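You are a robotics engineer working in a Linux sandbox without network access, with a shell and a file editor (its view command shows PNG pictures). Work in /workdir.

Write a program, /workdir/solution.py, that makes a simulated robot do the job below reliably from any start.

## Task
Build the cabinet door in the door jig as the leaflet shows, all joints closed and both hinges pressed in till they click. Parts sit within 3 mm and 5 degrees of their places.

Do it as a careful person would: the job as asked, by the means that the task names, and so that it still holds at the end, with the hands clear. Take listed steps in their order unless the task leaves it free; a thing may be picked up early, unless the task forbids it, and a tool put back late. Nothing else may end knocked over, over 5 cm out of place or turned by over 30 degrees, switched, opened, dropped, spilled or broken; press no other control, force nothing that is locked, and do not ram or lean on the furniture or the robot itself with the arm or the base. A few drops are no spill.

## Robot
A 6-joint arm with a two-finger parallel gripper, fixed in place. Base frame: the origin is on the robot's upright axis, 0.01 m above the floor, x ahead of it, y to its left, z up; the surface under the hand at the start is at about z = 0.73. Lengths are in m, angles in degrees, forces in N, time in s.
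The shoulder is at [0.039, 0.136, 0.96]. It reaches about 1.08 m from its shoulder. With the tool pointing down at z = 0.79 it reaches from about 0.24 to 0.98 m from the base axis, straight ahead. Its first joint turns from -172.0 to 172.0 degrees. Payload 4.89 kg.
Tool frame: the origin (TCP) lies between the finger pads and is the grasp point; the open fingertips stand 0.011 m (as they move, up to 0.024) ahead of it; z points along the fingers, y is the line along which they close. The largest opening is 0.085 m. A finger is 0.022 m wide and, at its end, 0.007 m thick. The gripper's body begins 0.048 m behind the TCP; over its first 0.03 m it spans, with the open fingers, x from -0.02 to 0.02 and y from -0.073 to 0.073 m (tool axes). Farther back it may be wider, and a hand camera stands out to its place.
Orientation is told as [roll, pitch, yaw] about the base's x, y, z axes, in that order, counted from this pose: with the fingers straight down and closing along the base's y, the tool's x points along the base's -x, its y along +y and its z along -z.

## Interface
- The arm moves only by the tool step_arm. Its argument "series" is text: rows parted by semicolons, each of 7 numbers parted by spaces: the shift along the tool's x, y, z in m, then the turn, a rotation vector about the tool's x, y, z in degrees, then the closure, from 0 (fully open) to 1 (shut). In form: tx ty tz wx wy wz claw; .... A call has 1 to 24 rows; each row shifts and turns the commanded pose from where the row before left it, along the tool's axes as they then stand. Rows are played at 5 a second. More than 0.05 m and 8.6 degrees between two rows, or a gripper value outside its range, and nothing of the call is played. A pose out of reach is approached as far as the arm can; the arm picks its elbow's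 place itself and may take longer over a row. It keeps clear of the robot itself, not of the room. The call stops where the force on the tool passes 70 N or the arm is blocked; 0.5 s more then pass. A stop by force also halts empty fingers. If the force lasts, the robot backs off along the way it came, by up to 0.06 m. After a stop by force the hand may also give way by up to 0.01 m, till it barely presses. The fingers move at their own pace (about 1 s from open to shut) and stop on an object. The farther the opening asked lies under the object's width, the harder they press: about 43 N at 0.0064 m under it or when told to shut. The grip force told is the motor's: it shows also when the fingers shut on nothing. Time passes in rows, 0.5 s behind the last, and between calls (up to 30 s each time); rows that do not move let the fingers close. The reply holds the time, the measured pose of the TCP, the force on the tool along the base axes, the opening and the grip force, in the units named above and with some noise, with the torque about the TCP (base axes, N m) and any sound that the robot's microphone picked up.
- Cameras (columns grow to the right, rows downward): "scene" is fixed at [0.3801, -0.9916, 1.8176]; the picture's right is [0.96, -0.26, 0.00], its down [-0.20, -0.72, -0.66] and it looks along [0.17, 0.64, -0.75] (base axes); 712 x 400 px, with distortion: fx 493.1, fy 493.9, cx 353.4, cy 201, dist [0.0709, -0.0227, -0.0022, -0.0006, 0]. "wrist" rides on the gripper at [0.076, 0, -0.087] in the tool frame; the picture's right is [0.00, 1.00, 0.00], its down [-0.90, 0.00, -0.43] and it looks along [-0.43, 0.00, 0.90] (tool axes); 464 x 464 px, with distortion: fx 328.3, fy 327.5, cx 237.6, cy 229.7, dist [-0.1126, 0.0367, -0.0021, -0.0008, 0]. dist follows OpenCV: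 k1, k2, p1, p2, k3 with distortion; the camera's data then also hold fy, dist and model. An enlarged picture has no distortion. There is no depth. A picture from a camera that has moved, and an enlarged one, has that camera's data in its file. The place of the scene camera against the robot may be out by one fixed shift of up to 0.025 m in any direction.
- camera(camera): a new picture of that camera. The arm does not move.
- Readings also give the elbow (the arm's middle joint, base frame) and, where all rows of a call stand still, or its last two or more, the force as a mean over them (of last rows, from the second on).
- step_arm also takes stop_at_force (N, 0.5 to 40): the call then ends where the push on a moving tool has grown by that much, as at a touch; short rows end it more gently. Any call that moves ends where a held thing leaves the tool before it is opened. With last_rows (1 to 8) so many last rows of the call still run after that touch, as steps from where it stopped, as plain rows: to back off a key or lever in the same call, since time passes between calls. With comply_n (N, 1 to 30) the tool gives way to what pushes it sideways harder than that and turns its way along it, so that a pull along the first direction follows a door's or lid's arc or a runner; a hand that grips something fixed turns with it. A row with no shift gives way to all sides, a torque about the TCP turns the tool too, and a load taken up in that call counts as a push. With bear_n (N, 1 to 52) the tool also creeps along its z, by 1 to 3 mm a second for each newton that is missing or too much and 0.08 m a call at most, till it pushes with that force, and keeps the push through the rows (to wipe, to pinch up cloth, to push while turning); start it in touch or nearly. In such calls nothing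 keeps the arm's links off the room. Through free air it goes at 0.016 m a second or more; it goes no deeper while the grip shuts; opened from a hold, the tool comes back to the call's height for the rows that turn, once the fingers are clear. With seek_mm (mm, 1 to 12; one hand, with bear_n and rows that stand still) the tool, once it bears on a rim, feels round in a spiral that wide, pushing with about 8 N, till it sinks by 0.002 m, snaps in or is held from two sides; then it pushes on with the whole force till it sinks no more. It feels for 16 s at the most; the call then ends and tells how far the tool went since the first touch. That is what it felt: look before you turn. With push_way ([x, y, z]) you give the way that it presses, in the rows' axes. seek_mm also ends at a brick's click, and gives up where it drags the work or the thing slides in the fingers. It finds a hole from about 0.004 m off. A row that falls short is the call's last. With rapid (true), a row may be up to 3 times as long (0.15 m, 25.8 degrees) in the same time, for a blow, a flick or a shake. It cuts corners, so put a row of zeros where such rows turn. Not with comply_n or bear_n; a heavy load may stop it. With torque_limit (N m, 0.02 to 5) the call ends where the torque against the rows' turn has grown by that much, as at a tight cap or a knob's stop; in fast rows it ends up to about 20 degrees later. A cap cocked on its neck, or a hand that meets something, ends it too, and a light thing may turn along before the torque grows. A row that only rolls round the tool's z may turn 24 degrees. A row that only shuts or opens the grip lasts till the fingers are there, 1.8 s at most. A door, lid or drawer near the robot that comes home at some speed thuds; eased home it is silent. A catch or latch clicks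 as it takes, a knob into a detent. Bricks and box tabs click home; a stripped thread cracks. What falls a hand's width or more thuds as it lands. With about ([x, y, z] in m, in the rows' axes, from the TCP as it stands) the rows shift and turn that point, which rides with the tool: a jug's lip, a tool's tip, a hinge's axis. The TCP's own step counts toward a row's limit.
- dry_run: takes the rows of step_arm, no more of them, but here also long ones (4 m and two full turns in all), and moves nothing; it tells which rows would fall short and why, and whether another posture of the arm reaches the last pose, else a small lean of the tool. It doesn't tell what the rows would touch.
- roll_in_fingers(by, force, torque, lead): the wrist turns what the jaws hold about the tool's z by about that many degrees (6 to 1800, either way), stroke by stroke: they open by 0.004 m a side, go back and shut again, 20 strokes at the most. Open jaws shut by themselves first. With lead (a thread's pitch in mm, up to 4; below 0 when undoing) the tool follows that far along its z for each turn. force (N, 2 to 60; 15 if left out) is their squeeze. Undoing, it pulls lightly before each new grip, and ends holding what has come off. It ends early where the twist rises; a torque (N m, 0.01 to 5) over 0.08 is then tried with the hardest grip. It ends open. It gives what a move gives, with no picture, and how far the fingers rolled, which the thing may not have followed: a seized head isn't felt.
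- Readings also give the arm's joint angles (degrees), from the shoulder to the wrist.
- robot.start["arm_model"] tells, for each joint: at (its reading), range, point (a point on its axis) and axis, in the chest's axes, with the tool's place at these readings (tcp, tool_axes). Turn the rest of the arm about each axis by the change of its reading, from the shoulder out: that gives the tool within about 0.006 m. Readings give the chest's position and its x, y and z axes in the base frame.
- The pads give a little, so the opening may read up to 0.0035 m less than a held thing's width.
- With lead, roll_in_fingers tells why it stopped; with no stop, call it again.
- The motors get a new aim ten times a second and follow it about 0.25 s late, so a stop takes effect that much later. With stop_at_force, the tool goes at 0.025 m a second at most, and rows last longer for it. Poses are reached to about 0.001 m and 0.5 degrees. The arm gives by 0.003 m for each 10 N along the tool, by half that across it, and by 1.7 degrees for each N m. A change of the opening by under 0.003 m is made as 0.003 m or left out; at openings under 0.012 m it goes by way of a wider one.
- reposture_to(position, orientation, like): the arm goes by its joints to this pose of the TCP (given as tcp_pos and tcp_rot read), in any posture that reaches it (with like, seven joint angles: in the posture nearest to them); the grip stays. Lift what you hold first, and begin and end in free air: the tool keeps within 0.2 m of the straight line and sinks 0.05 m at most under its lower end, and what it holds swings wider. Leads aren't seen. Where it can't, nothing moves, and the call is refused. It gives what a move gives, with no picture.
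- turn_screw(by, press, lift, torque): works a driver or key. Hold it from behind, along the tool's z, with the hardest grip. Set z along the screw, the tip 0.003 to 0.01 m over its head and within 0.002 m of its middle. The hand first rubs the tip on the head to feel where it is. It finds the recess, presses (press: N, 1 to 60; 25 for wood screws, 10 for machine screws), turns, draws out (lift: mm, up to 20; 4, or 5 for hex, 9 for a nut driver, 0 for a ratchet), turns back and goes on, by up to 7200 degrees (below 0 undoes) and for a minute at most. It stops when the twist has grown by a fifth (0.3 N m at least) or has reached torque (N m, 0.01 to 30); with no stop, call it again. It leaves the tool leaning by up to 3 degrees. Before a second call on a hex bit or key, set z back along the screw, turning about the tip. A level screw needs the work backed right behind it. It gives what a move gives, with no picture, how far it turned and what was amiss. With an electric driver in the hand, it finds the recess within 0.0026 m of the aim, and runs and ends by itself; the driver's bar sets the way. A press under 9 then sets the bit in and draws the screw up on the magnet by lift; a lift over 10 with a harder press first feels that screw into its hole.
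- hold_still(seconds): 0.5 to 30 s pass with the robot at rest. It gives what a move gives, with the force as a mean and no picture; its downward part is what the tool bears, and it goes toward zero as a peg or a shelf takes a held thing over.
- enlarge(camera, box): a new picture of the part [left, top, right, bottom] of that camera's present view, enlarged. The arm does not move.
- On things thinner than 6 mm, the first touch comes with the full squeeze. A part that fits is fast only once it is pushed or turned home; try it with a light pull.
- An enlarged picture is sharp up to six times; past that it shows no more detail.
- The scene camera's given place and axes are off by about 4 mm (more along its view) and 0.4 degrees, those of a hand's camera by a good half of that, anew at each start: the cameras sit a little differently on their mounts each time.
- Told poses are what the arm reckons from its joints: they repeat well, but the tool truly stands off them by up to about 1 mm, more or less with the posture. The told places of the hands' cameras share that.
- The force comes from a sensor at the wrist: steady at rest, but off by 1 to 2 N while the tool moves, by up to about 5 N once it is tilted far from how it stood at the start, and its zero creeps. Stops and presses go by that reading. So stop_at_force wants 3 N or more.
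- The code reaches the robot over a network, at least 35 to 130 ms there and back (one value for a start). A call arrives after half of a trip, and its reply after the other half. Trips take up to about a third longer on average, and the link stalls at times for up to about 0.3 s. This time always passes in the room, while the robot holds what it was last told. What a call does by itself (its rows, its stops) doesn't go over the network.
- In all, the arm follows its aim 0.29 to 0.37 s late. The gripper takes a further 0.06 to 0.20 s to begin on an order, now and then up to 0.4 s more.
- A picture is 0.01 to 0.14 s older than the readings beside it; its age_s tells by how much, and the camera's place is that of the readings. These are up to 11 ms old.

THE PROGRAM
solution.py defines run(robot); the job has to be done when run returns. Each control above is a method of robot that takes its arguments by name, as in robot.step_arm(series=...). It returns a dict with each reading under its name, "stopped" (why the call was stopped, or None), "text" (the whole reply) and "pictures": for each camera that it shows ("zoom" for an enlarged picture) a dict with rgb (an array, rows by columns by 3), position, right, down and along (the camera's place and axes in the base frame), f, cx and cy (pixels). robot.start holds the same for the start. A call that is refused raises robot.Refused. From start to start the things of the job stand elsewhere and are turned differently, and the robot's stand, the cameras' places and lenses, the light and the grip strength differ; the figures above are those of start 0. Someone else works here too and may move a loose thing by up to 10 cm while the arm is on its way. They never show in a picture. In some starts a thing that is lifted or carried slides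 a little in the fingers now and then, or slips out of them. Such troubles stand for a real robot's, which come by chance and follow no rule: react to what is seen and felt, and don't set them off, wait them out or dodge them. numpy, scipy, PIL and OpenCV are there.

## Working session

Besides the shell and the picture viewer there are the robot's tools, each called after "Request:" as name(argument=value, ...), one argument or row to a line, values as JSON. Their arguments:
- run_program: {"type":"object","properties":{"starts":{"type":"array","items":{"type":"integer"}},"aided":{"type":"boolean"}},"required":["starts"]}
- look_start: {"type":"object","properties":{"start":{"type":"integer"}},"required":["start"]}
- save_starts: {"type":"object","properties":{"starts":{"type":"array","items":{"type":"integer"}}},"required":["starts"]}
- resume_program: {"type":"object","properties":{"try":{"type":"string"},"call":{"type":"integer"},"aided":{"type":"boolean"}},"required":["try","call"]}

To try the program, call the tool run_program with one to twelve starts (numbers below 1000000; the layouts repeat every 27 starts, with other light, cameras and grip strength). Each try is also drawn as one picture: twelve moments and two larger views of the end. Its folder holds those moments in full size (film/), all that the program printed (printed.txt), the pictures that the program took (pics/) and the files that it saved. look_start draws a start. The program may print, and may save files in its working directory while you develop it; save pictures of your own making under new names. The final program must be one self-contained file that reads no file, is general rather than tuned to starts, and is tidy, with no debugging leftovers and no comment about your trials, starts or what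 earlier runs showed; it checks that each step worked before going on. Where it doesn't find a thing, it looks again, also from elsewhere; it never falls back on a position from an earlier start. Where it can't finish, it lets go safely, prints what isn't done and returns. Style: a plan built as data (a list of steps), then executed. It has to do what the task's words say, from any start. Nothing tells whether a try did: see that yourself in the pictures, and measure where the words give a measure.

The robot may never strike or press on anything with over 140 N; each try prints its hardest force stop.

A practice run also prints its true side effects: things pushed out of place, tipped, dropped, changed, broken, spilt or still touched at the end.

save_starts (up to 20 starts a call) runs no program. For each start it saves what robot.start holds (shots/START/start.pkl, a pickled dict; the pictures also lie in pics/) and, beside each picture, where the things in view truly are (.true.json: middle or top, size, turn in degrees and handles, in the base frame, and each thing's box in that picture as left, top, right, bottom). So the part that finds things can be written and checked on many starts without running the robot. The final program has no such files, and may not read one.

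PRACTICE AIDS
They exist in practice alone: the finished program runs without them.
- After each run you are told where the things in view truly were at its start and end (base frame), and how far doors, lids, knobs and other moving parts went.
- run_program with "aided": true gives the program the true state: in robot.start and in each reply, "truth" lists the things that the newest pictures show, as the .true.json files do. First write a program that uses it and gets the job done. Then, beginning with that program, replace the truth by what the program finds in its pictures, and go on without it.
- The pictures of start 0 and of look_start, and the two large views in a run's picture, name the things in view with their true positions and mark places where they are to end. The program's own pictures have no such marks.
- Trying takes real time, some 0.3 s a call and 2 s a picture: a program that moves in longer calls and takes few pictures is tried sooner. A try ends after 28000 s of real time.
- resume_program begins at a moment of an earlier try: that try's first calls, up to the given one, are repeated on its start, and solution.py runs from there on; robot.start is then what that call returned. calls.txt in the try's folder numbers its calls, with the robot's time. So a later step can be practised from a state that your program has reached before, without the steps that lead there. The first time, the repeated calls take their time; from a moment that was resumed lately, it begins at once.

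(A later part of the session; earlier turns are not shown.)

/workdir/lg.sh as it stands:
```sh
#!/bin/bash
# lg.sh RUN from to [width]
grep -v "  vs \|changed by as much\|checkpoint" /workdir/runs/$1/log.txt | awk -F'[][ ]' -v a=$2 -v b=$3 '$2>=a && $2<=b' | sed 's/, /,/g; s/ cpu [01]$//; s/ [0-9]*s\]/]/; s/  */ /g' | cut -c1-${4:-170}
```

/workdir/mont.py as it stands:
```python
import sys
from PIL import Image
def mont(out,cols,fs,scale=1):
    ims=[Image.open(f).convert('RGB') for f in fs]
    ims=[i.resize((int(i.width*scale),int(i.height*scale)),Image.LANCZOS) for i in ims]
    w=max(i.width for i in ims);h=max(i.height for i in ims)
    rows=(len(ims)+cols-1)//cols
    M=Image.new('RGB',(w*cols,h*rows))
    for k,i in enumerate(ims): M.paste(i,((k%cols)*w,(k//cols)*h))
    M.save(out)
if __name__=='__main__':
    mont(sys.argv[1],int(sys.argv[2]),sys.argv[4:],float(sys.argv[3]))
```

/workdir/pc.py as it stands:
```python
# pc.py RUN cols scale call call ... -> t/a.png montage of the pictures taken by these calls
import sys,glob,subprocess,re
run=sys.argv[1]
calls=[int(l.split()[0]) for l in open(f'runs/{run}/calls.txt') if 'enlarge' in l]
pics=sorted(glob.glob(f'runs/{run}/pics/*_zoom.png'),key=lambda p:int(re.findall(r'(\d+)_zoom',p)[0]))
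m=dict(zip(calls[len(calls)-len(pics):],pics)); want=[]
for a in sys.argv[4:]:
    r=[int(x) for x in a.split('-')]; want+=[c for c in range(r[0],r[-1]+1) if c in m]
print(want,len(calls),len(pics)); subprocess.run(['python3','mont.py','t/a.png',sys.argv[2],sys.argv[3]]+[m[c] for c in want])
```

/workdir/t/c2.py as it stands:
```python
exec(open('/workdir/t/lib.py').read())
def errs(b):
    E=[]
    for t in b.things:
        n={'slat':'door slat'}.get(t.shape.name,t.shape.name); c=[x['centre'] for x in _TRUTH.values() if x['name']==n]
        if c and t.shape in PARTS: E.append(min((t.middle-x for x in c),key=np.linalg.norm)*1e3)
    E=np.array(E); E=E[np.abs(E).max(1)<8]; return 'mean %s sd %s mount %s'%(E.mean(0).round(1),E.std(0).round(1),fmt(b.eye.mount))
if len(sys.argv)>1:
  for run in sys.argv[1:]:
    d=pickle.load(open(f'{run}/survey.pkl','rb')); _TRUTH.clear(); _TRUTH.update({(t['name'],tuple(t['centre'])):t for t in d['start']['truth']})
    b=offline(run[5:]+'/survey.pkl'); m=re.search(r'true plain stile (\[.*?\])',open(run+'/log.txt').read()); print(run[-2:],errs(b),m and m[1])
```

```bash
cd /workdir && cat t/lib.py t/r1.py; ls runs | tail -20; du -sh runs; df -h . | tail -1
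```

```text
import pickle,glob,sys,time,os
os.chdir('/workdir')
exec(compile(''.join(open(f).read() for f in sorted(glob.glob('src/*.py'))),'solution.py','exec'))
exec(open('dev_tools.py').read().replace("open('log.txt','w',buffering=1)","sys.stdout"))
np.set_printoptions(precision=3,suppress=True,linewidth=170)
class R: pass
def mkview(v,tint=None):
    T=v['told']; pic=dict(rgb=v['rgb'],f=v['f'],cx=v['centre'][0]+.5,cy=v['centre'][1]+.5,right=T[:3,0],down=T[:3,1],along=T[:3,2],position=T[:3,3])
    w=SideView(pic,v['stand'],v['gap'],T,v['tool'],v['balls']) if 'balls' in v else HandView(pic,v['stand'],v['gap']); w.call=v['call']
    if tint is not None: w.develop(tint)
    return w
def load(path):
    d=pickle.load(open(path,'rb')); r=R(); r.start=d['start']
    V=[mkview(v) for v in d['views']]
    b=Bench(r); b.tint=np.median(np.vstack([v.rgb[v.clear][::7] for v in V[4:8]]),0)
    for v in V: v.develop(b.tint)
    _TRUTH.clear()
    _TRUTH.update(d['truth'] if 'truth' in d else {(t['name'],tuple(t['centre'])):t for v in d['views'] for t in v['truth']})
    _TRUTH.update({(t['name'],tuple(t['centre'])):t for t in d['start'].get('truth',[])})
    return b,V,d
def err(t):
    n={'slat':'door slat','leaflet':'door leaflet','row of slats':'slat block'}.get(t.shape.name,t.shape.name); c=[x for x in _TRUTH.values() if x['name']==n]
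    return min([np.linalg.norm(t.middle-x['centre']) for x in c],default=0)*1e3
def sheet(ims,cols,out='t/a.png'):
    w,h=ims[0].size; S=Image.new('RGB',(w*cols,h*((len(ims)+cols-1)//cols)))
    for i,m in enumerate(ims): S.paste(m,(i%cols*w,i//cols*h))
    S.save(out)
import json
def picview(run,n,gap,tint,stand=0):
    calls=[int(l.split()[0]) for l in open(f'runs/{run}/calls.txt') if 'enlarge' in l]
    fs=sorted(glob.glob(f'runs/{run}/pics/*_zoom.png'),key=lambda f:int(os.path.basename(f).split('_')[0]))
    f=dict(zip(calls[::-1],fs[::-1]))[n]
    j=json.load(open(f[:-3]+'json')); j['rgb']=np.array(Image.open(f).convert('RGB'))
    v=HandView(j,stand,gap); v.develop(tint); v.call=n; return v
def offline(path):
    st=pickle.load(open('runs/'+path,'rb')); st=st.get('state',st); r=R()
    r.start=dict(pickle.load(open('shots/0/start.pkl','rb')),arm_model=st['model']); b=Builder(r); restore(b,st); return b
Eye.fit=_fit

import re
def unfmt(s):
    a,b=re.findall(r'\[([^\]]*)\]',s)[:2]
    return pose(Rotation.from_rotvec(eval(b),degrees=True).as_matrix(),np.array(eval(a))/1e3)
def ck_before(run,n): return run+'/ck%d.pkl'%max(c for c in [int(re.findall(r'ck(\d+)',f)[0]) for f in glob.glob(f'runs/{run}/ck*.pkl')] if c<=n)
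def looks_before(run,n,stands,tint,gap=0.0851):
    L=[(int(l.split()[0]),'enlarge' in l) for l in open(f'runs/{run}/calls.txt') if l[0].isdigit()]; L=[x for x in L if x[0]<=n]; out=[]; k=0; prev=False
    for c,e in L[::-1]:
        if e and not prev: k+=1
        if k>stands: break
        if e: out.append(picview(run,c,gap,tint,k))
        prev=e
    return out[::-1]
def picfile(run,n):
    calls=[int(l.split()[0]) for l in open(f'runs/{run}/calls.txt') if 'enlarge' in l]
    fs=sorted(glob.glob(f'runs/{run}/pics/*_zoom.png'),key=lambda f:int(os.path.basename(f).split('_')[0]))
    f=dict(zip(calls[::-1],fs[::-1]))[n]
    j=json.load(open(f[:-3]+'json')); j['rgb']=np.array(Image.open(f).convert('RGB')); return j
def door_views_before(run,n,b,gap=0.0851):
    L=[(int(l.split()[0]),'enlarge' in l) for l in open(f'runs/{run}/calls.txt') if l[0].isdigit()]; L=[x for x in L if x[0]<=n]
    while not L[-1][1]: L.pop()
    cs=[]
    while L[-1][1]: cs.insert(0,L.pop()[0])
    V=[]
    for c in cs:
        j=picfile(run,c)
        if j['rgb'].shape[0]==j['rgb'].shape[1]: v=HandView(j,0,gap); v.develop(b.tint)
        else:
            tool=V[0].tool; q=b.arm.kinematics.angles(tool,20); v=SideView(j,SIDE_STAND,gap,b.side_camera,tool,b.arm.kinematics.balls(q)); v.develop(b.side_tint)
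        v.call=c; V.append(v)
    return V
def inspections(run):
    "(call, seat name, outcome) of the first inspection in each step"
    out=[]; step=None
    for l in open(f'runs/{run}/log.txt'):
        m=re.match(r'\[(\d+) \d+s\] +(.*)',l)
        if not m: continue
        n,t=int(m[1]),m[2]
        if t.startswith('STEP fit the'): step=re.match(r'STEP fit the (.*) t=',t)[1]
        elif step and (t.startswith('inspect') or 'set in anew' in t or 'is not in its seat' in t): out.append((n,step,t[-40:].strip()))
    return out
def mk(a):
    st=pickle.load(open(f't/state{a}.pkl','rb')); r=R(); r.start=dict(pickle.load(open('shots/0/start.pkl','rb')),arm_model=st['model']); b=Builder(r); restore(b,st); return b
def build_to(b,n):
    for name in list(SEATS)[1:n+1]:
        s=SEATS[name]; t=max(b.loose(s.shape),key=lambda t:np.linalg.norm(t.middle[:2])); t.seat=s; t.pose=b.jig.pose@s.pose
exec(open('/workdir/t/lib.py').read())
def parts(b,t,V):
    sc=[o for o in b.things if o is not t]
    f,l=b.fitted(t.shape,t.pose,V,FINE,instead=t); out=[]
    for v in V:
        T=b.eye.relative(v,f); s=f.shape; P=s.skin[(unit(inv(T)[:3,3]-s.skin)*s.skin_normals).sum(1)>0.45]; P=P[b.eye.unhidden(v,f,P,{f,*sc})]
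        if not len(P): continue
        px=v.project(apply(T,P))[None]; tn=np.median(sample(v.tones,px)[0],0)
        out.append('sup %.2f col %.2f light %.2f cool %.2f leafy %.3f'%(b.eye.support(f,[v],sc),sample(v.colours,px)[0,:,s.colour].mean(),tn[0],tn[1]/1.5,tn[2]/3))
    print(t.shape.name,'like %.2f mis %.1f'%(l,mismatch(t.shape,f.pose,t.pose)*1e3),'sunk %.1f'%(-1e3*box_gap(boxes_of(f),b.room(without=[t]).all)),'\n  '+'\n  '.join(out)); return f
def near(b,shape,xy): return min(b.loose(shape),key=lambda t:np.linalg.norm(t.middle[:2]-xy))
036_start35
037_start35
038_start35
039_start35
040_start54
040_start55
040_start61
040_start66
040_start67
040_start68
040_start69
040_start70
041_start56
041_start57
041_start58
041_start59
041_start60
041_start62
041_start63
041_start64
16G	runs
/dev/vda        252G   17G   65G  21% /
```

```bash
cd /workdir && python3 t/c2.py runs/04[01]_* 2>&1 | cut -c1-200; cat dev_tools.py | head -70
```

```text
54 mean [-0.3 -0.6  0.8] sd [0.4 0.4 1. ] mount [-0.3, 1.6, -2.3] [-0.19, -0.14, -0.27] [-1.3, 0.3, 24.7]
55 mean [-0.2  1.1  0.2] sd [0.2 0.4 0.4] mount [1.3, -0.1, -2.6] [0.05, 0.01, 0.06] [0.5, 1.1, 25.3]
61 mean [-0.1  0.4  2. ] sd [0.4 0.5 0.8] mount [2.9, -0.4, -2.8] [-0.04, 0.01, -0.1] [-0.6, 0.3, 23.2]
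66 mean [0.2 0.2 0.8] sd [0.4 0.5 0.7] mount [-0.4, -0.2, 2.4] [0.08, -0.02, 0.08] [-0.7, 0.1, 24.6]
67 mean [0.1 0.5 0.1] sd [0.3 0.5 0.7] mount [-0.0, 2.5, -2.5] [-0.07, -0.1, -0.22] [-0.2, 0.6, 25.2]
68 mean [0.6 0.5 0.1] sd [0.3 0.4 0.4] mount [-2.5, -0.0, -2.0] [-0.28, 0.16, -0.41] [0.1, -0.7, 25.1]
69 mean [ 0.2 -0.1 -0.1] sd [0.4 0.7 0.7] mount [0.4, -0.6, -1.6] [0.03, 0.04, -0.13] [0.4, 0.5, 25.7]
70 mean [-0.2  0.4  0.5] sd [0.4 0.4 0.7] mount [-0.1, -1.0, 4.6] [0.12, 0.09, 0.06] [-0.2, 0.5, 24.7]
56 mean [0.5 0.3 0.4] sd [0.3 0.3 0.4] mount [-0.8, -0.1, 4.1] [-0.18, 0.11, -0.04] [-0.2, -0.5, 24.8]
57 mean [0.1 0.  0.6] sd [0.3 0.4 0.8] mount [-0.1, 0.3, -0.9] [0.1, 0.12, -0.03] [-0.2, 0.1, 25.1]
58 mean [0.1 0.5 1.1] sd [0.3 0.5 1.1] mount [-1.1, 3.7, -3.0] [-0.16, -0.36, 0.1] [0.1, 0.5, 24.1]
59 mean [-0.4 -1.3  0.5] sd [0.6 0.4 0.9] mount [-1.5, 1.3, -3.3] [0.13, -0.05, -0.0] [-2.2, 0.1, 24.7]
60 mean [ 0.5 -1.4  1.8] sd [0.9 0.5 1.1] mount [-1.2, 1.1, -8.3] [0.01, -0.26, 0.12] [-1.8, -0.4, 24.4]
62 mean [-0.3  0.4  1.5] sd [0.3 0.5 0.4] mount [-0.1, -0.1, 0.3] [0.16, -0.18, 0.02] [-0.2, 0.2, 24.0]
63 mean [ 0.6  0.7 -0.1] sd [0.2 0.4 1. ] mount [2.4, -1.3, 0.0] [0.18, -0.14, 0.02] [-0.2, -0.1, 26.4]
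64 mean [-0.3  0.8  0.5] sd [0.6 0.8 0.6] mount [1.1, 2.9, 1.6] [0.22, -0.03, -0.0] [-0.1, 1.1, 24.7]
# ---- development only
import pickle, time, traceback
from PIL import Image, ImageDraw
_T0=time.time(); _LOG=open('log.txt','w',buffering=1); _TRUTH={}; _VIEWS=[]; _N=[0]; _NOW=[]
def log(*a): print(f'[{_N[0]} {time.time()-_T0:.0f}s]',*a,file=_LOG)
def fmt(T):
    e=Rotation.from_matrix(T[:3,:3]).as_rotvec(degrees=True); return f'{np.round(T[:3,3]*1e3,1).tolist()} {np.round(e,2).tolist()}'
class Spy:
    def __init__(s,r): s._r=r; s.start=r.start; s.Refused=r.Refused
    def __getattr__(s,n):
        f=getattr(s._r,n)
        def g(**k):
            _N[0]+=1; r=f(**k)
            for t in r.get('truth') or []: _TRUTH[(t['name'],tuple(np.round(t['centre'],2)))]=t
            extra=[l for l in r['text'].split('\n') if not l.startswith(('time','tcp_','ft_','wrist_t','finger_gap','grip_f','joint','elbow','chest','mean','force')) and 'times; it has' not in l]
            if extra: log('   !',' | '.join(e[:150] for e in extra),r.get('ft_force'),r.get('finger_gap'))
            if r.get('truth'): _NOW[:]=r['truth']
            return r
        return g
def draw(eye,v,things,k=2):
    im=Image.fromarray(v.rgb).resize((v.rgb.shape[1]*k,v.rgb.shape[0]*k),Image.BICUBIC); dr=ImageDraw.Draw(im)
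    for t in things:
        c,_=eye.visible_edges(v,t,things)
        for u in (v.project(apply(eye.relative(v,t),t.shape.points[c]))+.5)*k: dr.rectangle([u[0]-1,u[1]-1,u[0],u[1]],fill=(255,0,0) if t.held else (0,255,255))
    return im
def versus(b):
    for t in b.things:
        n={'slat':'door slat','leaflet':'door leaflet'}.get(t.shape.name,t.shape.name)
        c=[x for x in _TRUTH.values() if x['name']==n]
        if c:
            x=min(c,key=lambda x:np.linalg.norm(t.middle-x['centre'])); log('  vs',n,((t.middle-x['centre'])*1e3).round(1),x['tilt'])
_snap=Bench.snap
def snap(s,*a,**k):
    vs=_snap(s,*a,**k)
    for i,v in enumerate(vs): v.call=_N[0]-len(vs)+1+i; _VIEWS.append(dict(call=v.call,rgb=v.rgb,f=v.f,centre=v.centre,told=v.told,stand=v.stand,gap=s.arm.gap))
    return vs
Bench.snap=snap
_side=Bench.side_view
def side(s,p):
    v=_side(s,p); v.call=_N[0]; _VIEWS.append(dict(call=v.call,rgb=v.rgb,f=v.f,centre=v.centre,told=v.told,stand=v.stand,gap=s.arm.gap,tool=v.tool,balls=s.arm.kinematics.balls(s.arm.angles))); return v
Bench.side_view=side
def state(b): return dict(extra={k:getattr(b,k,None) for k in ('rack_drawn','taken_from','last_seen','side_camera','side_tint','in_hand','last_support')},n=_N[0],target=getattr(b,'target',None) and (b.target.name,[t is b.target for t in [SEATS[b.target.name],*DETOURS.get(b.target.shape,())]].index(True)),things=[(t.shape.name,t.pose,t.held,t.seat and t.seat.name) for t in b.things],grip=getattr(b,'grip',None) and tuple(b.grip),level=b.level,tint=b.tint,area=b.area,mount=b.eye.mount,aim=b.arm.aim,opening=b.arm.opening,pictures={n:dict(p,rgb=np.zeros(p['rgb'].shape[:2]+(0,))) for n,p in b.robot.start['pictures'].items()},model=b.robot.start['arm_model'])

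SHAPES={s.name:s for s in (JIG,PLAIN_STILE,HINGE_STILE,END_RAIL,CENTER_RAIL,SLAT,HINGE,RAIL_BLOCK,SLAT_BLOCK,LEAFLET)}
def restore(b,st):
    b.things=[]
    for n,p,h,s in st['things']:
        t=Thing(SHAPES[n],p); t.held=h; t.seat=SEATS.get(s); b.things.append(t)
    b.level,b.tint,b.area,b.eye.mount=st['level'],st['tint'],st['area'],st['mount']; b.jig,=b.all(JIG)
    b.jig.seat=SEATS['jig']; b.arm.aim=st['aim']; b.arm.opening=st['opening']
    b.target=st.get('target') and [SEATS[st['target'][0]],*DETOURS.get(SEATS[st['target'][0]].shape,())][st['target'][1]]; b.grip=st.get('grip') and Grip(*st['grip']); b.__dict__.update({k:v for k,v in st.get('extra',{}).items() if v is not None})
def keep_views(): pickle.dump(_VIEWS,open('views.pkl','wb'))
def check(b,tag=''): pickle.dump(state(b),open(f'ck{_N[0]}.pkl','wb')); log('checkpoint',_N[0],tag)
def resumed(robot,path):
    st=pickle.load(open('/workdir/runs/'+path,'rb')); st=st.get('state',st)
    spy=Spy(robot); spy.start=dict(robot.start,arm_model=st['model'],pictures=st['pictures'])
    b=Builder(spy); restore(b,st); _N[0]=st.get('n',0); return b
_fit=Eye.fit
def save_views(b,views,things=()):
    for v in views: draw(b.eye,v,list({*b.things,*things})).save(f'v{v.call:04d}.jpg',quality=85)
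def door(b,t): return fmt(inv(b.jig.pose)@t.place(b.arm.at))
def dforce(b): return (b.arm.force@b.jig.pose[:3,:3]).round(1).tolist()
def truth(b,*names):
    for t in _NOW:
        p=apply(inv(b.jig.pose),t['centre'])*1e3
        if (not names or t['name'] in names) and abs(p[1])<60 and abs(p[0])<220: log('   true',t['name'],p.round(1).tolist(),t['yaw'],t['tilt'])
_sh=Builder.sight_held
def verr(t,tool=None):
    n={'slat':'door slat'}.get(t.shape.name,t.shape.name); c=[x for x in _NOW if x['name']==n]; m=apply(t.place(tool),t.shape.middle)
    return c and ((m-min(c,key=lambda x:np.linalg.norm(m-x['centre']))['centre'])*1e3).round(1).tolist()
```

```bash
cd /workdir && ./lg.sh 041_start58 640 775 200 | grep -v "hardest" | head -40; echo; ./lg.sh 041_start64 640 760 200 | grep -v hardest | head -20; cat src/c_parts.py | sed -n 95,174p
```

```text
[645] door [-0.1,-0.0,-0.2] [-0.02,-0.01,-0.02] side [-0. -0.3 0.2] [[-0.0,-0.0,-0.1],[-0.2,-0.2,-0.1],[-0.0,0.9,0.1],[-0.3,-0.0,-0.0]]
[645] joined right slat 4 True home 1.00 else 0.82
[645] true door slat [81.3,0.2,180.1] -93.0 0
[645] true door slat [81.3,0.2,140.1] -93.0 0
[645] true door slat [82.3,0.3,101.1] -93.0 0
[645] true door slat [82.3,0.3,61.1] -93.0 0
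[645] true door slat [-82.9,-0.3,180.2] -93.0 180
[645] true door slat [-82.0,-0.2,140.2] -93.0 0
[645] true door slat [-81.9,-1.2,101.2] -93.0 0
[645] true door slat [-83.0,-0.3,61.2] -93.0 0
[645] inspect right slat 4 None None
[645] STEP fit the hinge stile t=1004
[645] next_move hinge stile seat=True cost 0.4 grip [30.0,-19.0,0.0] [0.0,127.28,127.28] open 68 rock 0
[650] refresh hinge stile [598.6,-220.1,757.4] [-70.42,-70.41,68.67] [0.6,-0.1,0.4]
[650] next_move hinge stile seat=True cost 0.4 grip [30.0,-19.0,0.0] [0.0,127.28,127.28] open 68 rock 0
[656] take gap 50.0/50.0
[657] DROP hinge stile [22.3,-187.9,129.5] [-41.12,-100.89,48.65] row 14 of 38
[661] PRINT fit the hinge stile: the hinge stile slipped out of the fingers
[673] find_missing [] [('hinge stile',[-0.7,0.8,4.1])] cpu 48
[673] find_missing [] [('hinge stile',[-0.7,0.8,4.1])] cpu 49
[673] next_move hinge stile seat=[0.0,0.0,219.0] [0.0,0.0,180.0] cost 0.4 grip [30.0,19.0,0.0] [0.0,127.28,-127.28] open 68 rock 0
[678] refresh hinge stile [593.2,-206.0,761.7] [-90.51,-4.49,0.71] [0.2,1.0,1.7]
[678] next_move hinge stile seat=True cost 0.4 grip [30.0,-19.0,0.0] [0.0,127.28,127.28] open 68 rock 0
[680] PRINT fit the hinge stile: the hinge stile is not seen under the fingers
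[681] next_move hinge stile seat=True cost 0.4 grip [-30.0,-19.0,0.0] [-90.0,-0.0,-0.0] open 68 rock 0
[687] PRINT fit the hinge stile: the hinge stile is not where it was
[698] find_missing ['hinge stile'] [('slat',[0.2,-0.5,-0.9])] cpu 70
[698] find_missing ['hinge stile'] [('slat',[0.2,-0.5,-0.9])] cpu 71
[735] find_missing ['hinge stile'] [('slat',[0.2,-0.5,-0.9])] cpu 94
[735] find_missing ['hinge stile'] [('slat',[0.2,-0.5,-0.9])] cpu 87
[771] find_missing ['hinge stile'] [('slat',[0.2,-0.5,-0.9])] cpu 81
[771] find_missing ['hinge stile'] [('slat',[0.2,-0.5,-0.9])] cpu 82
[771] PRINT fit the hinge stile: not found again: hinge stile
[771] STEP put down what is held t=1305
[771] STEP take the hand away t=1305
[772] PRINT Not done: fit the hinge stile; fit the right hinge; fit the left hinge; check the door; take the hand away

[644] find_missing [] [('slat',[-0.1,0.2,-7.2])] cpu 8
[644] find_missing [] [('slat',[-0.1,0.2,-7.2])]
[644] next_move slat seat=True cost 0.1 grip [0.0,0.0,28.0] [0.0,180.0,0.0] open 24 rock 0
[650] refresh slat [648.8,-441.4,782.9] [0.63,-0.16,-99.11] [-0.2,0.6,0.9]
[650] next_move slat seat=True cost 0.1 grip [0.0,0.0,28.0] [0.0,180.0,0.0] open 24 rock 0
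[656] take gap 5.9/6.0
[657] DROP slat [125.5,-21.6,254.7] [0.23,0.23,-0.77] row 9 of 13
[658] ! heard: thud [0.3,-0.4,0.1] 0.018
[660] PRINT fit the right slat 2: the slat slipped out of the fingers
[666] door [-0.1,0.8,-0.3] [0.05,0.02,-0.04] side [-0.5 0. 0.1] [[0.1,-0.3,0.1],[-0.2,-0.3,-0.1],[-0.9,-0.0,-0.1],[-0.6,-0.1,-0.1]]
[666] joined right slat 2 False home 0.00 else 0.00
[670] door [-0.0,0.3,0.3] [0.09,0.04,-0.08] side [-0.5 0.2 0.4] [[0.1,-0.3,0.1],[0.3,0.2,-0.1],[-0.8,-0.5,-0.0],[-0.5,0.1,0.2]]
[670] joined right slat 2 False home 0.00 else 0.00
[674] door [0.3,0.3,-0.5] [0.03,-0.07,0.01] side [-0.4 0.2 -0.4] [[0.3,-0.1,0.0],[-0.1,-0.2,-0.1],[-1.0,-0.2,0.0],[-0.6,-0.1,-0.1]]
[674] joined right slat 2 False home 0.00 else 0.00
[674] PRINT fit the right slat 2: the slat is not in its seat
[686] find_missing ['slat'] [('slat',[-0.7,0.3,-1.4])] cpu 9
[686] find_missing ['slat'] [('slat',[-0.7,0.3,-1.4])] cpu 9
[723] find_missing ['slat'] [('slat',[-0.7,0.3,-1.4])] cpu 12
[723] find_missing ['slat'] [('slat',[-0.7,0.3,-1.4])] cpu 13


def usual_poses(shape):
    return resting_poses(shape)[:1]


@functools.lru_cache(maxsize=None)
def lying_poses(shape):
    """The resting poses, and those lying on other things or leaning on low ones."""
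    poses = resting_poses(shape) + [shift(z=11 * MM) @ T for T in resting_poses(shape)]
    if shape is not HINGE:
        slopes = np.degrees(np.arcsin(np.array([16, 33, 52, 73]) * MM / (2 * shape.radius)))
        poses += [slanted(shape, 0, 0, lift) for lift in (19, 30, 39)] + [slanted(shape, 0, roll, 0) for roll in (18, 36, 60)]
        poses += [slanted(shape, slope, 0, 0) for slope in slopes] + [slanted(shape, 1.5 * slope, 0, 12) for slope in slopes[:2]]
    return poses


def slanted(shape, slope, roll, lift):
    """A board lying on its face, rolled about its length, with one end raised and all lifted (mm)."""
    long, across = (Z, X) if shape in (END_RAIL, CENTER_RAIL) else (X, Z)
    return laid(shape, on_face(Y) @ turn(across, slope) @ turn(long, roll), lift * MM)


def tippings(shape, place):
    """A lying pose, then the poses from which a board falls into it: raised about either of its long edges."""
    size, down = np.ptp(shape.corners, axis=0), -place[2, :3]
    long = np.eye(3)[size.argmax()]
    yield place
    for side in (1, -1) if shape is not HINGE and abs(down[1]) > 0.9 else ():
        edge = shift(*(down + side * np.cross(long, down)) * size / 2)
        yield place @ edge @ turn(long, -55 * side) @ inv(edge)


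@functools.lru_cache(maxsize=None)
def fallen_poses(shape):
    """Further poses in which a part may come to rest after a fall."""
    if shape is HINGE:
        return [laid(shape, turn(axis, tilt) @ T, lift * MM) for T in resting_poses(shape)
                for axis, tilt, lift in [(X, 0, 20), (X, 0, 31), (X, 0, 39), *itertools.product((X, Y), (20, -20), [0])]]
    slopes = np.degrees(np.arcsin(np.array([0, 14, 28, 42, 60, 85, 110]) * MM / (2 * shape.radius)))
    rolls = range(-180, 180, 30) if shape is HINGE_STILE else range(-90, 91, 30 if shape is PLAIN_STILE else 18)
    return [slanted(shape, slope, roll, lift) for roll in rolls for lift, count in ((0, 7), (12, 3), (22, 2)) for slope in slopes[:count]]


KIT = {JIG: 1, PLAIN_STILE: 1, HINGE_STILE: 1, END_RAIL: 2, CENTER_RAIL: 1, HINGE: 2,
       SLAT: 8, SLAT_BLOCK: 1, RAIL_BLOCK: 1, LEAFLET: 1}

# A part goes into its seat along a way, over a stroke (mm) from its first touch at the joints (mm, by the
# seats that receive it). The hand may let go of it where no more than the coast (mm) is left.
Seat = namedtuple("Seat", "name shape pose way stroke coast joints")


def seats():
    yield Seat("jig", JIG, np.eye(4), -Z, 0, 0, {})
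    yield Seat("plain stile", PLAIN_STILE, shift(z=0.025), -Z, 28, 0, {"jig": (0, 0, 28)})
    for name, shape, x in (("center rail", CENTER_RAIL, 0), ("left rail", END_RAIL, -170), ("right rail", END_RAIL, 170)):
        yield Seat(name, shape, shift(x * MM, 0, 0.122) @ turn(Z, 180 * (x > 0)), -Z, 22, 0, {"plain stile": (x, 0, 50)})
    for bay, side in (("left", -1), ("right", 1)):
        joints = {f"{bay} rail": (side * 152, 0, 216), "center rail": (side * 13, 0, 216)}
        for i, foot in enumerate(41 + 39.5 * np.arange(4)):
            yield Seat(f"{bay} slat {i + 1}", SLAT, shift(side * 0.0825, 0, (foot + 19.75) * MM), -Z, 216 - foot, 182 - foot, joints)
    tenons = {"left rail": (-170, 0, 216), "center rail": (0, 0, 216), "right rail": (170, 0, 216)}
    yield Seat("hinge stile", HINGE_STILE, shift(z=0.219), -Z, 22, 17, tenons)
    for name, x in zip(("right hinge", "left hinge"), CUPS):
        yield Seat(name, HINGE, shift(x * MM, -0.0095, 0.2215), Y, 11.3, 0, {"hinge stile": (x, -9.5, 221.5)})


SEATS = {seat.name: seat for seat in seats()}

# Where a stile that lies on the wrong side is set down to be gripped anew: leaning on the jig's front,
# or on the rails with its cups to the back.
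HEEL = shift(0, 9.5 * MM, -25 * MM)
DETOURS = {PLAIN_STILE: [SEATS["plain stile"]._replace(pose=shift(y=-42.3 * MM) @ turn(X, -30) @ inv(HEEL), stroke=4)],
           HINGE_STILE: [SEATS["hinge stile"]._replace(pose=SEATS["hinge stile"].pose @ turn(Z, 180))]}
# How closing fingers may rock a leaning part about its foot.
ROCKING = {PLAIN_STILE: [heel @ turn(X, 16) @ inv(heel) for heel in (HEEL, turn(Z, 180) @ HEEL)]}
# For parts that look nearly the same from both edges: the turn that brings X onto the grooved edge.
GROOVES = {END_RAIL: np.eye(4), PLAIN_STILE: turn(Y, -90), HINGE_STILE: turn(Y, 90)}
```

```bash
cd /workdir && cat src/j_hands.py
```

```text
# ---------------------------------------------------------------- taking and putting

Hold = namedtuple("Hold", "grip twin rock opening start goal cost")
Drag = namedtuple("Drag", "tool gap vector")
SMALL_PARTS = END_RAIL, CENTER_RAIL, SLAT, HINGE
DOOR = Shape("room for the door", PALE, [block(400, 40, (0, 265))], spacing=30)
ROUND_THE_DOOR = Shape("room to work on the door", PALE, [block(440, (-70, 400), (-12, 250))], spacing=60)
GRID_STEPS = (1, 0), (-1, 0), (0, 1), (0, -1), (1, 1), (1, -1), (-1, 1), (-1, -1)
SLIDES = ([(size * np.sin(way), size * np.cos(way), 0) for size in (5, 10) for way in np.arange(8) * np.pi / 4]
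          + [(0, down, side * angle) for down in (0, 5) for side in (1, -1) for angle in (4, 9, 16)])


class Worker(Bench):
    """Takes loose parts up, keeps an eye on them in the hand and puts them down."""

    def __init__(self, robot):
        super().__init__(robot)
        self.taken_from = self.in_hand = self.last_support = self.doubted = None
        self.rack_drawn, self.laid_aside, self.missed = 0.0, [], []

    # ---- choosing a hold

    def way_in(self, room, place, grip, wider=0.0):
        """(cost, opening, pose to start from) for taking a part at this place, or None."""
        tool = place @ grip.tool
        if tool[2, 2] > -0.3 or room.clearance(tool, grip.width) < 1.2 * MM:
            return None
        for cost, spare in enumerate((18, 12, 8, 5)):
            opening = grip.width + spare * MM + wider
            for back in (-tool[:3, 2], -place[:3, :3] @ grip.inward, Z):
                path = [moved(tool, back * distance) for distance in (0, 0.015, 0.035, 0.06)]
                if room.passes(path, opening + 2 * MM, None, 1.2 * MM):
                    misses = sum(all(np.less(apart(tool, missed), (0.015, 20))) for missed in self.missed)
                    return cost + self.strain(tool) + 2 * misses, opening, path[-1]
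        return None

    def strain(self, tool):
        """Grows from 0 as the arm nears the limits of its joints."""
        kinematics = self.arm.kinematics
        q = kinematics.angles(tool)
        return 2 * ramp(np.minimum(q - kinematics.low, kinematics.high - q), 10, 0).sum()

    def best_hold(self, thing, goal_for=lambda grip: (0, None), place=None, limit=np.inf, extra=()):
        """The best way to take the thing, or None. goal_for(grip) gives (cost, the thing's goal) or None."""
        room, place = self.room([thing], extra), thing.pose if place is None else place
        best, rocks = None, [(np.eye(4), 0)] + [(rock, 1) for rock in ROCKING.get(thing.shape, ())]
        for grip in grips_for(thing.shape):
            if grip.cost >= limit:
                break
            ending = goal_for(grip)
            for twin, (rock, rocked) in itertools.product(thing.shape.twins, rocks) if ending else ():
                cost, gripped = grip.cost + ending[0] + 2 * rocked, place @ twin @ rock
                if cost >= limit or rocked and (grip.width > 0.03 or gripped[2, 2] < max(0.9, place[2, 2])):
                    continue
                entry = self.way_in(room, gripped, grip, 0.024 * rocked)
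                if entry and cost + entry[0] < limit:
                    limit = cost + entry[0]
                    best = Hold(grip, twin, rock, *entry[1:], ending[1], limit)
        return best

    def free_places(self, thing):
        """Poses in which the thing would lie well clear of all else on the bench: the two handiest for each turn."""
        rack, = self.all(SLAT_BLOCK)
        reserved = [Thing(SLAT_BLOCK, rack.pose @ shift(y=y)) for y in (-0.15, 0.15)] + [Thing(ROUND_THE_DOOR, self.jig.pose)]
        others, places = self.room([thing], reserved).things, []
        postures = [T for T in resting_poses(thing.shape)[:3] if thing.shape is HINGE or abs(T[2, 1]) > 0.9]
        for posture, yaw in itertools.product(postures, heading(self.jig.pose[:3, 0]) + np.arange(0, 360, 30)):
            turned, spots = turn(Z, yaw) @ shift(*-apply(posture, thing.shape.middle)[:2]) @ posture, []
            for x, y in itertools.product(np.arange(0.45, 0.9, 0.035), np.arange(-0.6, 0.6, 0.035)):
                place = moved(turned, (x, y, self.level))
                if self.overhang(apply(place, thing.shape.corners)) < 0 and (gap := box_gap(boxes_of(thing, place), others)) > 0.015:
                    spots.append((np.linalg.norm(place[:3, 3] - thing.middle) - 12 * gap + 2 * abs(np.hypot(x, y) - 0.68), place))
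            places += [place for _, place in sorted(spots, key=lambda pair: pair[0])[:8:7]]
        return places

    def onto(self, thing, places):
        """The goal_for of best_hold for putting the thing down at the first that will do of these (cost, place)."""
        room = self.room(without=[thing])

        def goal_for(grip):
            for cost, place in places:
                for tipped, release in enumerate(tippings(thing.shape, place)):
                    if entry := self.way_in(room, release, grip):
                        return cost + entry[0] + 2 * bool(tipped), place
            return None

        return remembered(goal_for)

    def covering(self, shape, place, but=None):
        """The loose small parts that are in the way of lifting a shape from this place, the highest first."""
        def blocks(other):
            gaps = [box_gap(boxes((shape.solids, moved(place, up * MM * Z))), boxes_of(other)) for up in (0, 6, 14, 25, 45)]
            return min(gaps) < min(gaps[0], 0) - 2 * MM

        return sorted((other for other in self.loose(*SMALL_PARTS) if other is not but and blocks(other)), key=lambda other: -other.middle[2])

    # ---- taking

    def refresh(self, thing):
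        """Look at a loose part from close by."""
        shape, up = thing.shape, thing.pose[2, :3]
        two_ways = {END_RAIL: True, PLAIN_STILE: up[2] < 0.8, HINGE_STILE: up[1] > -0.8}.get(shape)
        sides = [side * (thing.pose @ GROOVES[shape])[:3, 0] for side in (1, -1) if two_ways]
        if two_ways and abs(sides[0][2]) > 0.8:
            sides = [side * thing.pose[:3, 1] for side in (1, -1)]
        views = self.look_at(thing, 2, max(0.2, 1.6 * shape.radius), sides)
        axes = [Y] * bool(two_ways and not thing.groove_seen) + [X, Z] * (shape is HINGE_STILE)
        places = [thing.pose] + [thing.pose @ turn(axis, 180) for axis in axes]
        tried = [self.fitted(shape, place, views, reaches, instead=thing) for place in places for reaches in (FINE, COARSE + FINE[4:])]
        found, likeness = max(tried, key=lambda pair: pair[1])
        if likeness < believable(shape):
            self.refuted.append((shape, thing.pose))
            self.lose(thing, "is not where it was")
        thing.pose = found.pose
        if two_ways and (shape is not HINGE_STILE or thing.pose[2, 1] > 0.5):
            if shape is not END_RAIL:
                views = self.look_at(thing, 2, 0.17, sides, enlarged=False)
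            self.note_groove(thing, self.eye.groove_true(thing, views, self.things))

    @staticmethod
    def note_groove(board, evidence):
        """Add up what speaks for the side of a board's groove, and change sides if more speaks against it."""
        if board.groove_seen + evidence < 0:
            board.pose = board.pose @ turn(Y, 180)
        board.groove_seen = abs(board.groove_seen + evidence)

    def touch_down(self, way, free, force):
        """Edge along a way till the fingertips press with this force, against the reading in free air."""
        arm = self.arm
        for _ in range(4):
            arm.go(moved(arm.aim, 1.2 * MM * way), rest=2)
            if (free - arm.force) @ way > force:
                return

    def grasp(self, thing, hold):
        arm, grip, shape = self.arm, hold.grip, thing.shape
        thing.pose = thing.pose @ hold.twin
        arm.opening = hold.opening
        self.missed.append(thing.pose @ hold.rock @ grip.tool)
        self.travel(hold.start)
        found, likeness = self.fitted(shape, thing.pose, self.snap(), FINE, instead=thing, leeway=spread(0.7, 0.5))
        if likeness > 0.7 * believable(shape) and mismatch(shape, found.pose, thing.pose) < 4 * MM:
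            thing.pose = found.pose
        elif thing is not self.doubted:
            self.doubted = thing
            raise Setback(f"the {shape.name} is not seen under the fingers")
        self.doubted = None
        tool = thing.pose @ hold.rock @ grip.tool
        arm.go(between(arm.aim, tool, 0.4))
        if not arm.go(tool, 4 * MM, rest=1, stop_at_force=10) and apart(arm.at, tool)[0] > 2 * MM:
            arm.go(hold.start)
            raise Setback(f"the fingers met something beside the {shape.name}")
        if shape is SLAT and grip.width > 0.02:
            arm.wait()
            self.touch_down(tool[:3, 2], arm.force, 1.5)
        arm.set_opening(0)
        if not -4 * MM < arm.gap - grip.width < 2 * MM:
            arm.set_opening(max(hold.opening, arm.gap + 4 * MM))
            arm.go(hold.start)
            raise Setback(f"the fingers missed the {shape.name}")
        self.missed.pop()
        self.grip, self.taken_from = grip, thing.pose
        thing.pose, thing.held = inv(arm.at) @ thing.pose @ hold.rock, True
        thing.pose = self.in_hand = moved(thing.pose, -Y * (thing.pose @ grip.tool)[1, 3])
        self.last_support = 1.0

    def take(self, thing, hold):
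        self.grasp(thing, hold)
        arm, room, load = self.arm, self.room(), boxes_of(thing)
        path = []
        for height in (0, 3, 8, 16, 30, 45, 55, *range(70, 220, 15)):
            clearance = room.clearance(tool := moved(arm.aim, height * MM * Z), arm.gap, load)
            if height > 3 and clearance < -0.02:
                break
            path.append(tool)
            if height >= 55 and clearance > 3 * MM:
                break
        arm.play(path)
        self.check_hold()

    # ---- holding

    def bands(self):
        """The held part's edge points in sight, parted into bands of the picture that are worth enlarging."""
        thing, camera = self.held, CAMERA @ self.eye.mount
        points = thing.shape.points[~thing.shape.hides(apply(inv(thing.pose), camera[:3, 3]), thing.shape.points)]
        local = apply(inv(camera) @ thing.pose, points)
        flat = local[:, :2] / np.maximum(local[:, 2:], 0.01)
        seen = np.abs(flat).max(1) < 0.68
        points, rows = points[seen], flat[seen, 1]
        count = np.ceil(np.ptp(rows) / 0.5)
        band = np.minimum((rows - rows.min()) * count // np.ptp(rows), count - 1)
        return [apply(thing.place(self.arm.at), points[band == i]) for i in np.unique(band)]

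    def sight_held(self, views):
        """Measure how the part sits in the fingers; it may have slid or turned between the pads."""
        thing, closing = self.held, np.abs(self.grip.tool[:3, 1])
        scene = [other for other in self.things if other is not thing]
        pads = shift(z=15 * MM)

        def tried(x, z, angle):
            start = shift(x * MM, 0, z * MM) @ pads @ turn(Y, angle) @ inv(pads) @ self.in_hand
            trial = Thing(thing.shape, start, held=True)
            self.eye.fit([trial], views, scene, FINE, {trial: spread(2 - 1.4 * closing, 0.3 + 1.2 * closing)})
            support = self.eye.joint_support(trial, views, scene)
            return support - 0.005 * np.linalg.norm((x, z, angle)), support, start, trial.pose

        tries = [tried(0, 0, 0)]
        if tries[0][1] < self.last_support - 0.06:
            tries += [tried(*slide) for slide in SLIDES]
        _, self.last_support, self.in_hand, thing.pose = max(tries, key=lambda result: result[0])

    def held_corners(self):
        return apply(self.arm.at, self.held.corners)

    # ---- putting down

    def let_go(self, spare=10 * MM, upward=False):
        """Open the fingers and draw them back, or up."""
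        thing, arm = self.held, self.arm
        thing.pose, thing.held = arm.at @ thing.pose, False
        arm.set_opening(min(OPEN, max(self.grip.width, arm.gap) + spare))
        way = Z if upward else -arm.aim[:3, 2]
        arm.play([moved(arm.aim, way * length * MM) for length in (4, 10, 18, 30, 50)], rest=2)

    def put_down(self, place):
        thing, arm, room = self.held, self.arm, self.room()
        release = next((T for T in tippings(thing.shape, place) if self.way_in(room, T, self.grip)), place)
        self.travel(moved(release, 0.04 * Z) @ inv(thing.pose))
        self.sight_held(self.snap() + [self.side_view(self.held_corners())])
        arm.go(moved(release, 0.016 * Z) @ inv(thing.pose), 0.015, rest=2)
        arm.feed(-Z, [(10, 3), (10, 1.5)], 5)
        self.check_hold()
        blocked = not room.passes([arm.aim @ shift(z=-back) for back in (0.025, 0.05)], arm.gap + 10 * MM, None, 0)
        self.let_go(upward=blocked and abs(arm.aim[2, 1]) < 0.3)
        if release is not place:
            thing.pose = place

    # ---- dragging

    def touches(self, thing):
        """(tool pose, opening) with the fingertips on top of the thing, the steadiest first."""
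        own, size = boxes_of(thing), np.ptp(thing.shape.corners, axis=0)
        along = thing.pose[:3, size.argmax()]
        for share, gap, pitch, yaw in itertools.product((0, 0.2, -0.2, 0.35, -0.35), (0.045, 0), (0, 10, -10, 22, -22, 35, -35), (90, -90, 0, 180)):
            if gap and (thing.shape is HINGE or yaw % 180 == 0 or abs(share) > 0.3):
                continue
            tool = moved(tool_down(heading(along) + yaw, pitch), thing.middle + share * size.max() * along + 0.06 * Z)
            tool = tool @ shift(z=-finger_reach(gap))
            for _ in range(6):
                tool = moved(tool, -Z * (left := box_gap(carried(hand_boxes(round(gap / MM)), tool), own)))
            if left < 0.5 * MM:
                yield tool, gap

    def best_drag(self, thing, goal_for):
        """The first straight leg of the shortest way to drag a thing to where it is most easily taken, or None."""
        room, touches = self.room([thing]), list(self.touches(thing))
        grid = 0.013 * turn(Z, heading(thing.pose[:3, np.ptp(thing.shape.corners, axis=0).argmax()]))[:3, :2]
        least = min(box_gap(boxes_of(thing), room.things), 0) - 1.5 * MM
        farthest = max(0, self.overhang(thing.middle[None])) + 0.01

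        def fits(vector, gap=least):
            place = moved(thing.pose, vector)
            return box_gap(boxes_of(thing, place), room.things) > gap and self.overhang(thing.middle[None] + vector) < farthest

        def touch_at(vectors):
            vectors = [*vectors, vectors[0] + 0.04 * Z, vectors[-1] + 0.04 * Z]
            return next(((tool, gap) for tool, gap in touches if room.passes((moved(tool, v) for v in vectors), gap, None, 2 * MM)), None)

        def ways():
            known, queue = {(0, 0): []}, [(0, 0)]
            for cell, step in ((cell, step) for cell in queue for step in GRID_STEPS):
                if (new := (cell[0] + step[0], cell[1] + step[1])) not in known:
                    known[new] = known[cell] + [grid @ new]
                    if fits(grid @ new) and touch_at([grid @ new]):
                        queue.append(new)
                        yield known[new]

        best, limit = [], np.inf
        for way in itertools.islice(ways(), 700):
            hold = self.best_hold(thing, goal_for, moved(thing.pose, way[-1]), limit)
            if (cost := (hold.cost if hold else 15) + 3 * (not fits(way[-1], 0.015))) < limit:
                best, limit = way, cost - 0.5
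            if limit < 3:
                break
        legs = [np.linspace(np.zeros(3), end, 2 * len(best)) for end in best[::-1]]
        return next((Drag(*touch, leg[-1]) for leg in legs if all(map(fits, leg)) and (touch := touch_at(leg))), None)

    def drag(self, thing, drag):
        """Press the fingertips lightly on the thing and draw it along."""
        arm = self.arm
        arm.opening = drag.gap
        self.travel(moved(drag.tool, 0.04 * Z))
        free = arm.force
        if not arm.feed(-Z, [(32, 4), (18, 1.5)], 6) and apart(arm.at, drag.tool)[0] < 8 * MM:
            self.touch_down(-Z, free, 6)
            before = arm.at[:3, 3]
            arm.feed(unit(drag.vector), [(np.linalg.norm(drag.vector) / MM, 5)], 25)
            thing.pose = moved(thing.pose, (arm.at[:3, 3] - before) * [1, 1, 0])
        arm.go(moved(arm.aim, 0.04 * Z), 0.015)

    def racked(self):
        """The slats that stand in the slat block."""
        rack, = self.all(SLAT_BLOCK)
        return [slat for slat in self.loose(SLAT) if box_gap(boxes_of(slat), boxes_of(rack)) < -9 * MM]

    def strays(self, *shapes):
        """The loose parts, less the slats in their block."""
        racked = self.racked()
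        return [part for part in self.loose(*shapes) if part not in racked]

    def slide_rack(self):
        """Draw the slat block near while some of its slats are out of reach, and slide it back afterwards."""
        rack, = self.all(SLAT_BLOCK)
        slats = self.racked()
        inward = -rack.pose[:3, 1] * np.sign(rack.pose[:3, 1] @ rack.middle)

        def in_reach(drawn, spare):
            def reached(slat):
                tools = [moved(slat.pose, (drawn - self.rack_drawn) * inward) @ grip.tool for grip in grips_for(SLAT)]
                return any(self.arm.kinematics.angles(tool, -spare) is not None for tool in tools if tool[2, 2] < -0.99)
            return all(map(reached, slats))

        length = next((drawn for drawn in np.arange(0, 0.13, 0.01) if in_reach(drawn, 14 if drawn else 12)), 0.13) - self.rack_drawn
        if not slats or abs(length) < 8 * MM or in_reach(self.rack_drawn, 10) and not in_reach(0, 12):
            return
        handle = max(slats, key=lambda slat: slat.middle @ inward)
        self.refresh(handle)
        hold = self.best_hold(handle)
        if hold is None:
            raise Setback("the slat block cannot be slid along")
        self.grasp(handle, hold)
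        before = self.arm.at[:3, 3]
        self.arm.feed(inward * np.sign(length), [(abs(length) / MM, 5)], 25)
        self.arm.go(moved(self.arm.aim, -2 * MM * inward * np.sign(length)))
        gone = (self.arm.at[:3, 3] - before) @ inward
        self.let_go()
        self.rack_drawn += gone
        for thing in {rack, *slats} - {handle}:
            thing.pose = moved(thing.pose, gone * inward)
        views = self.look_at(rack, 2, 0.33)
        self.eye.fit(slats, views, self.things, COARSE, {slat: spread((5, 3, 0.5), (0.3, 0.3, 2)) for slat in slats})
        if np.median([self.eye.likeness(slat, views, self.things) for slat in slats]) < believable(SLAT):
            self.lose(handle, "did not take its block along")
```

```bash
cd /workdir && sed -n '674,690p' runs/041_start58/calls.txt | cut -c1-90; python3 pc.py 041_start58 4 0.6 675 677 680 683 686 690 692 694
```

```text
674 1087.5 s step_arm
675 1087.6 s enlarge
676 1093.5 s step_arm
677 1095.9 s step_arm
678 1096.0 s enlarge
679 1100.5 s step_arm
680 1100.5 s enlarge
681 1101.8 s step_arm
682 1104.0 s step_arm
683 1105.5 s step_arm
684 1105.5 s enlarge
685 1105.5 s enlarge
686 1108.6 s step_arm
687 1108.6 s enlarge
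688 1110.1 s step_arm
689 1111.9 s step_arm
690 1111.9 s enlarge
[675, 680, 690, 692, 694] 386 386
```

```bash
cd /workdir && python3 pc.py 041_start58 4 0.7 675 678 680 684 687 690 692 694
```

```text
[675, 678, 680, 684, 687, 690, 692, 694] 386 386
```

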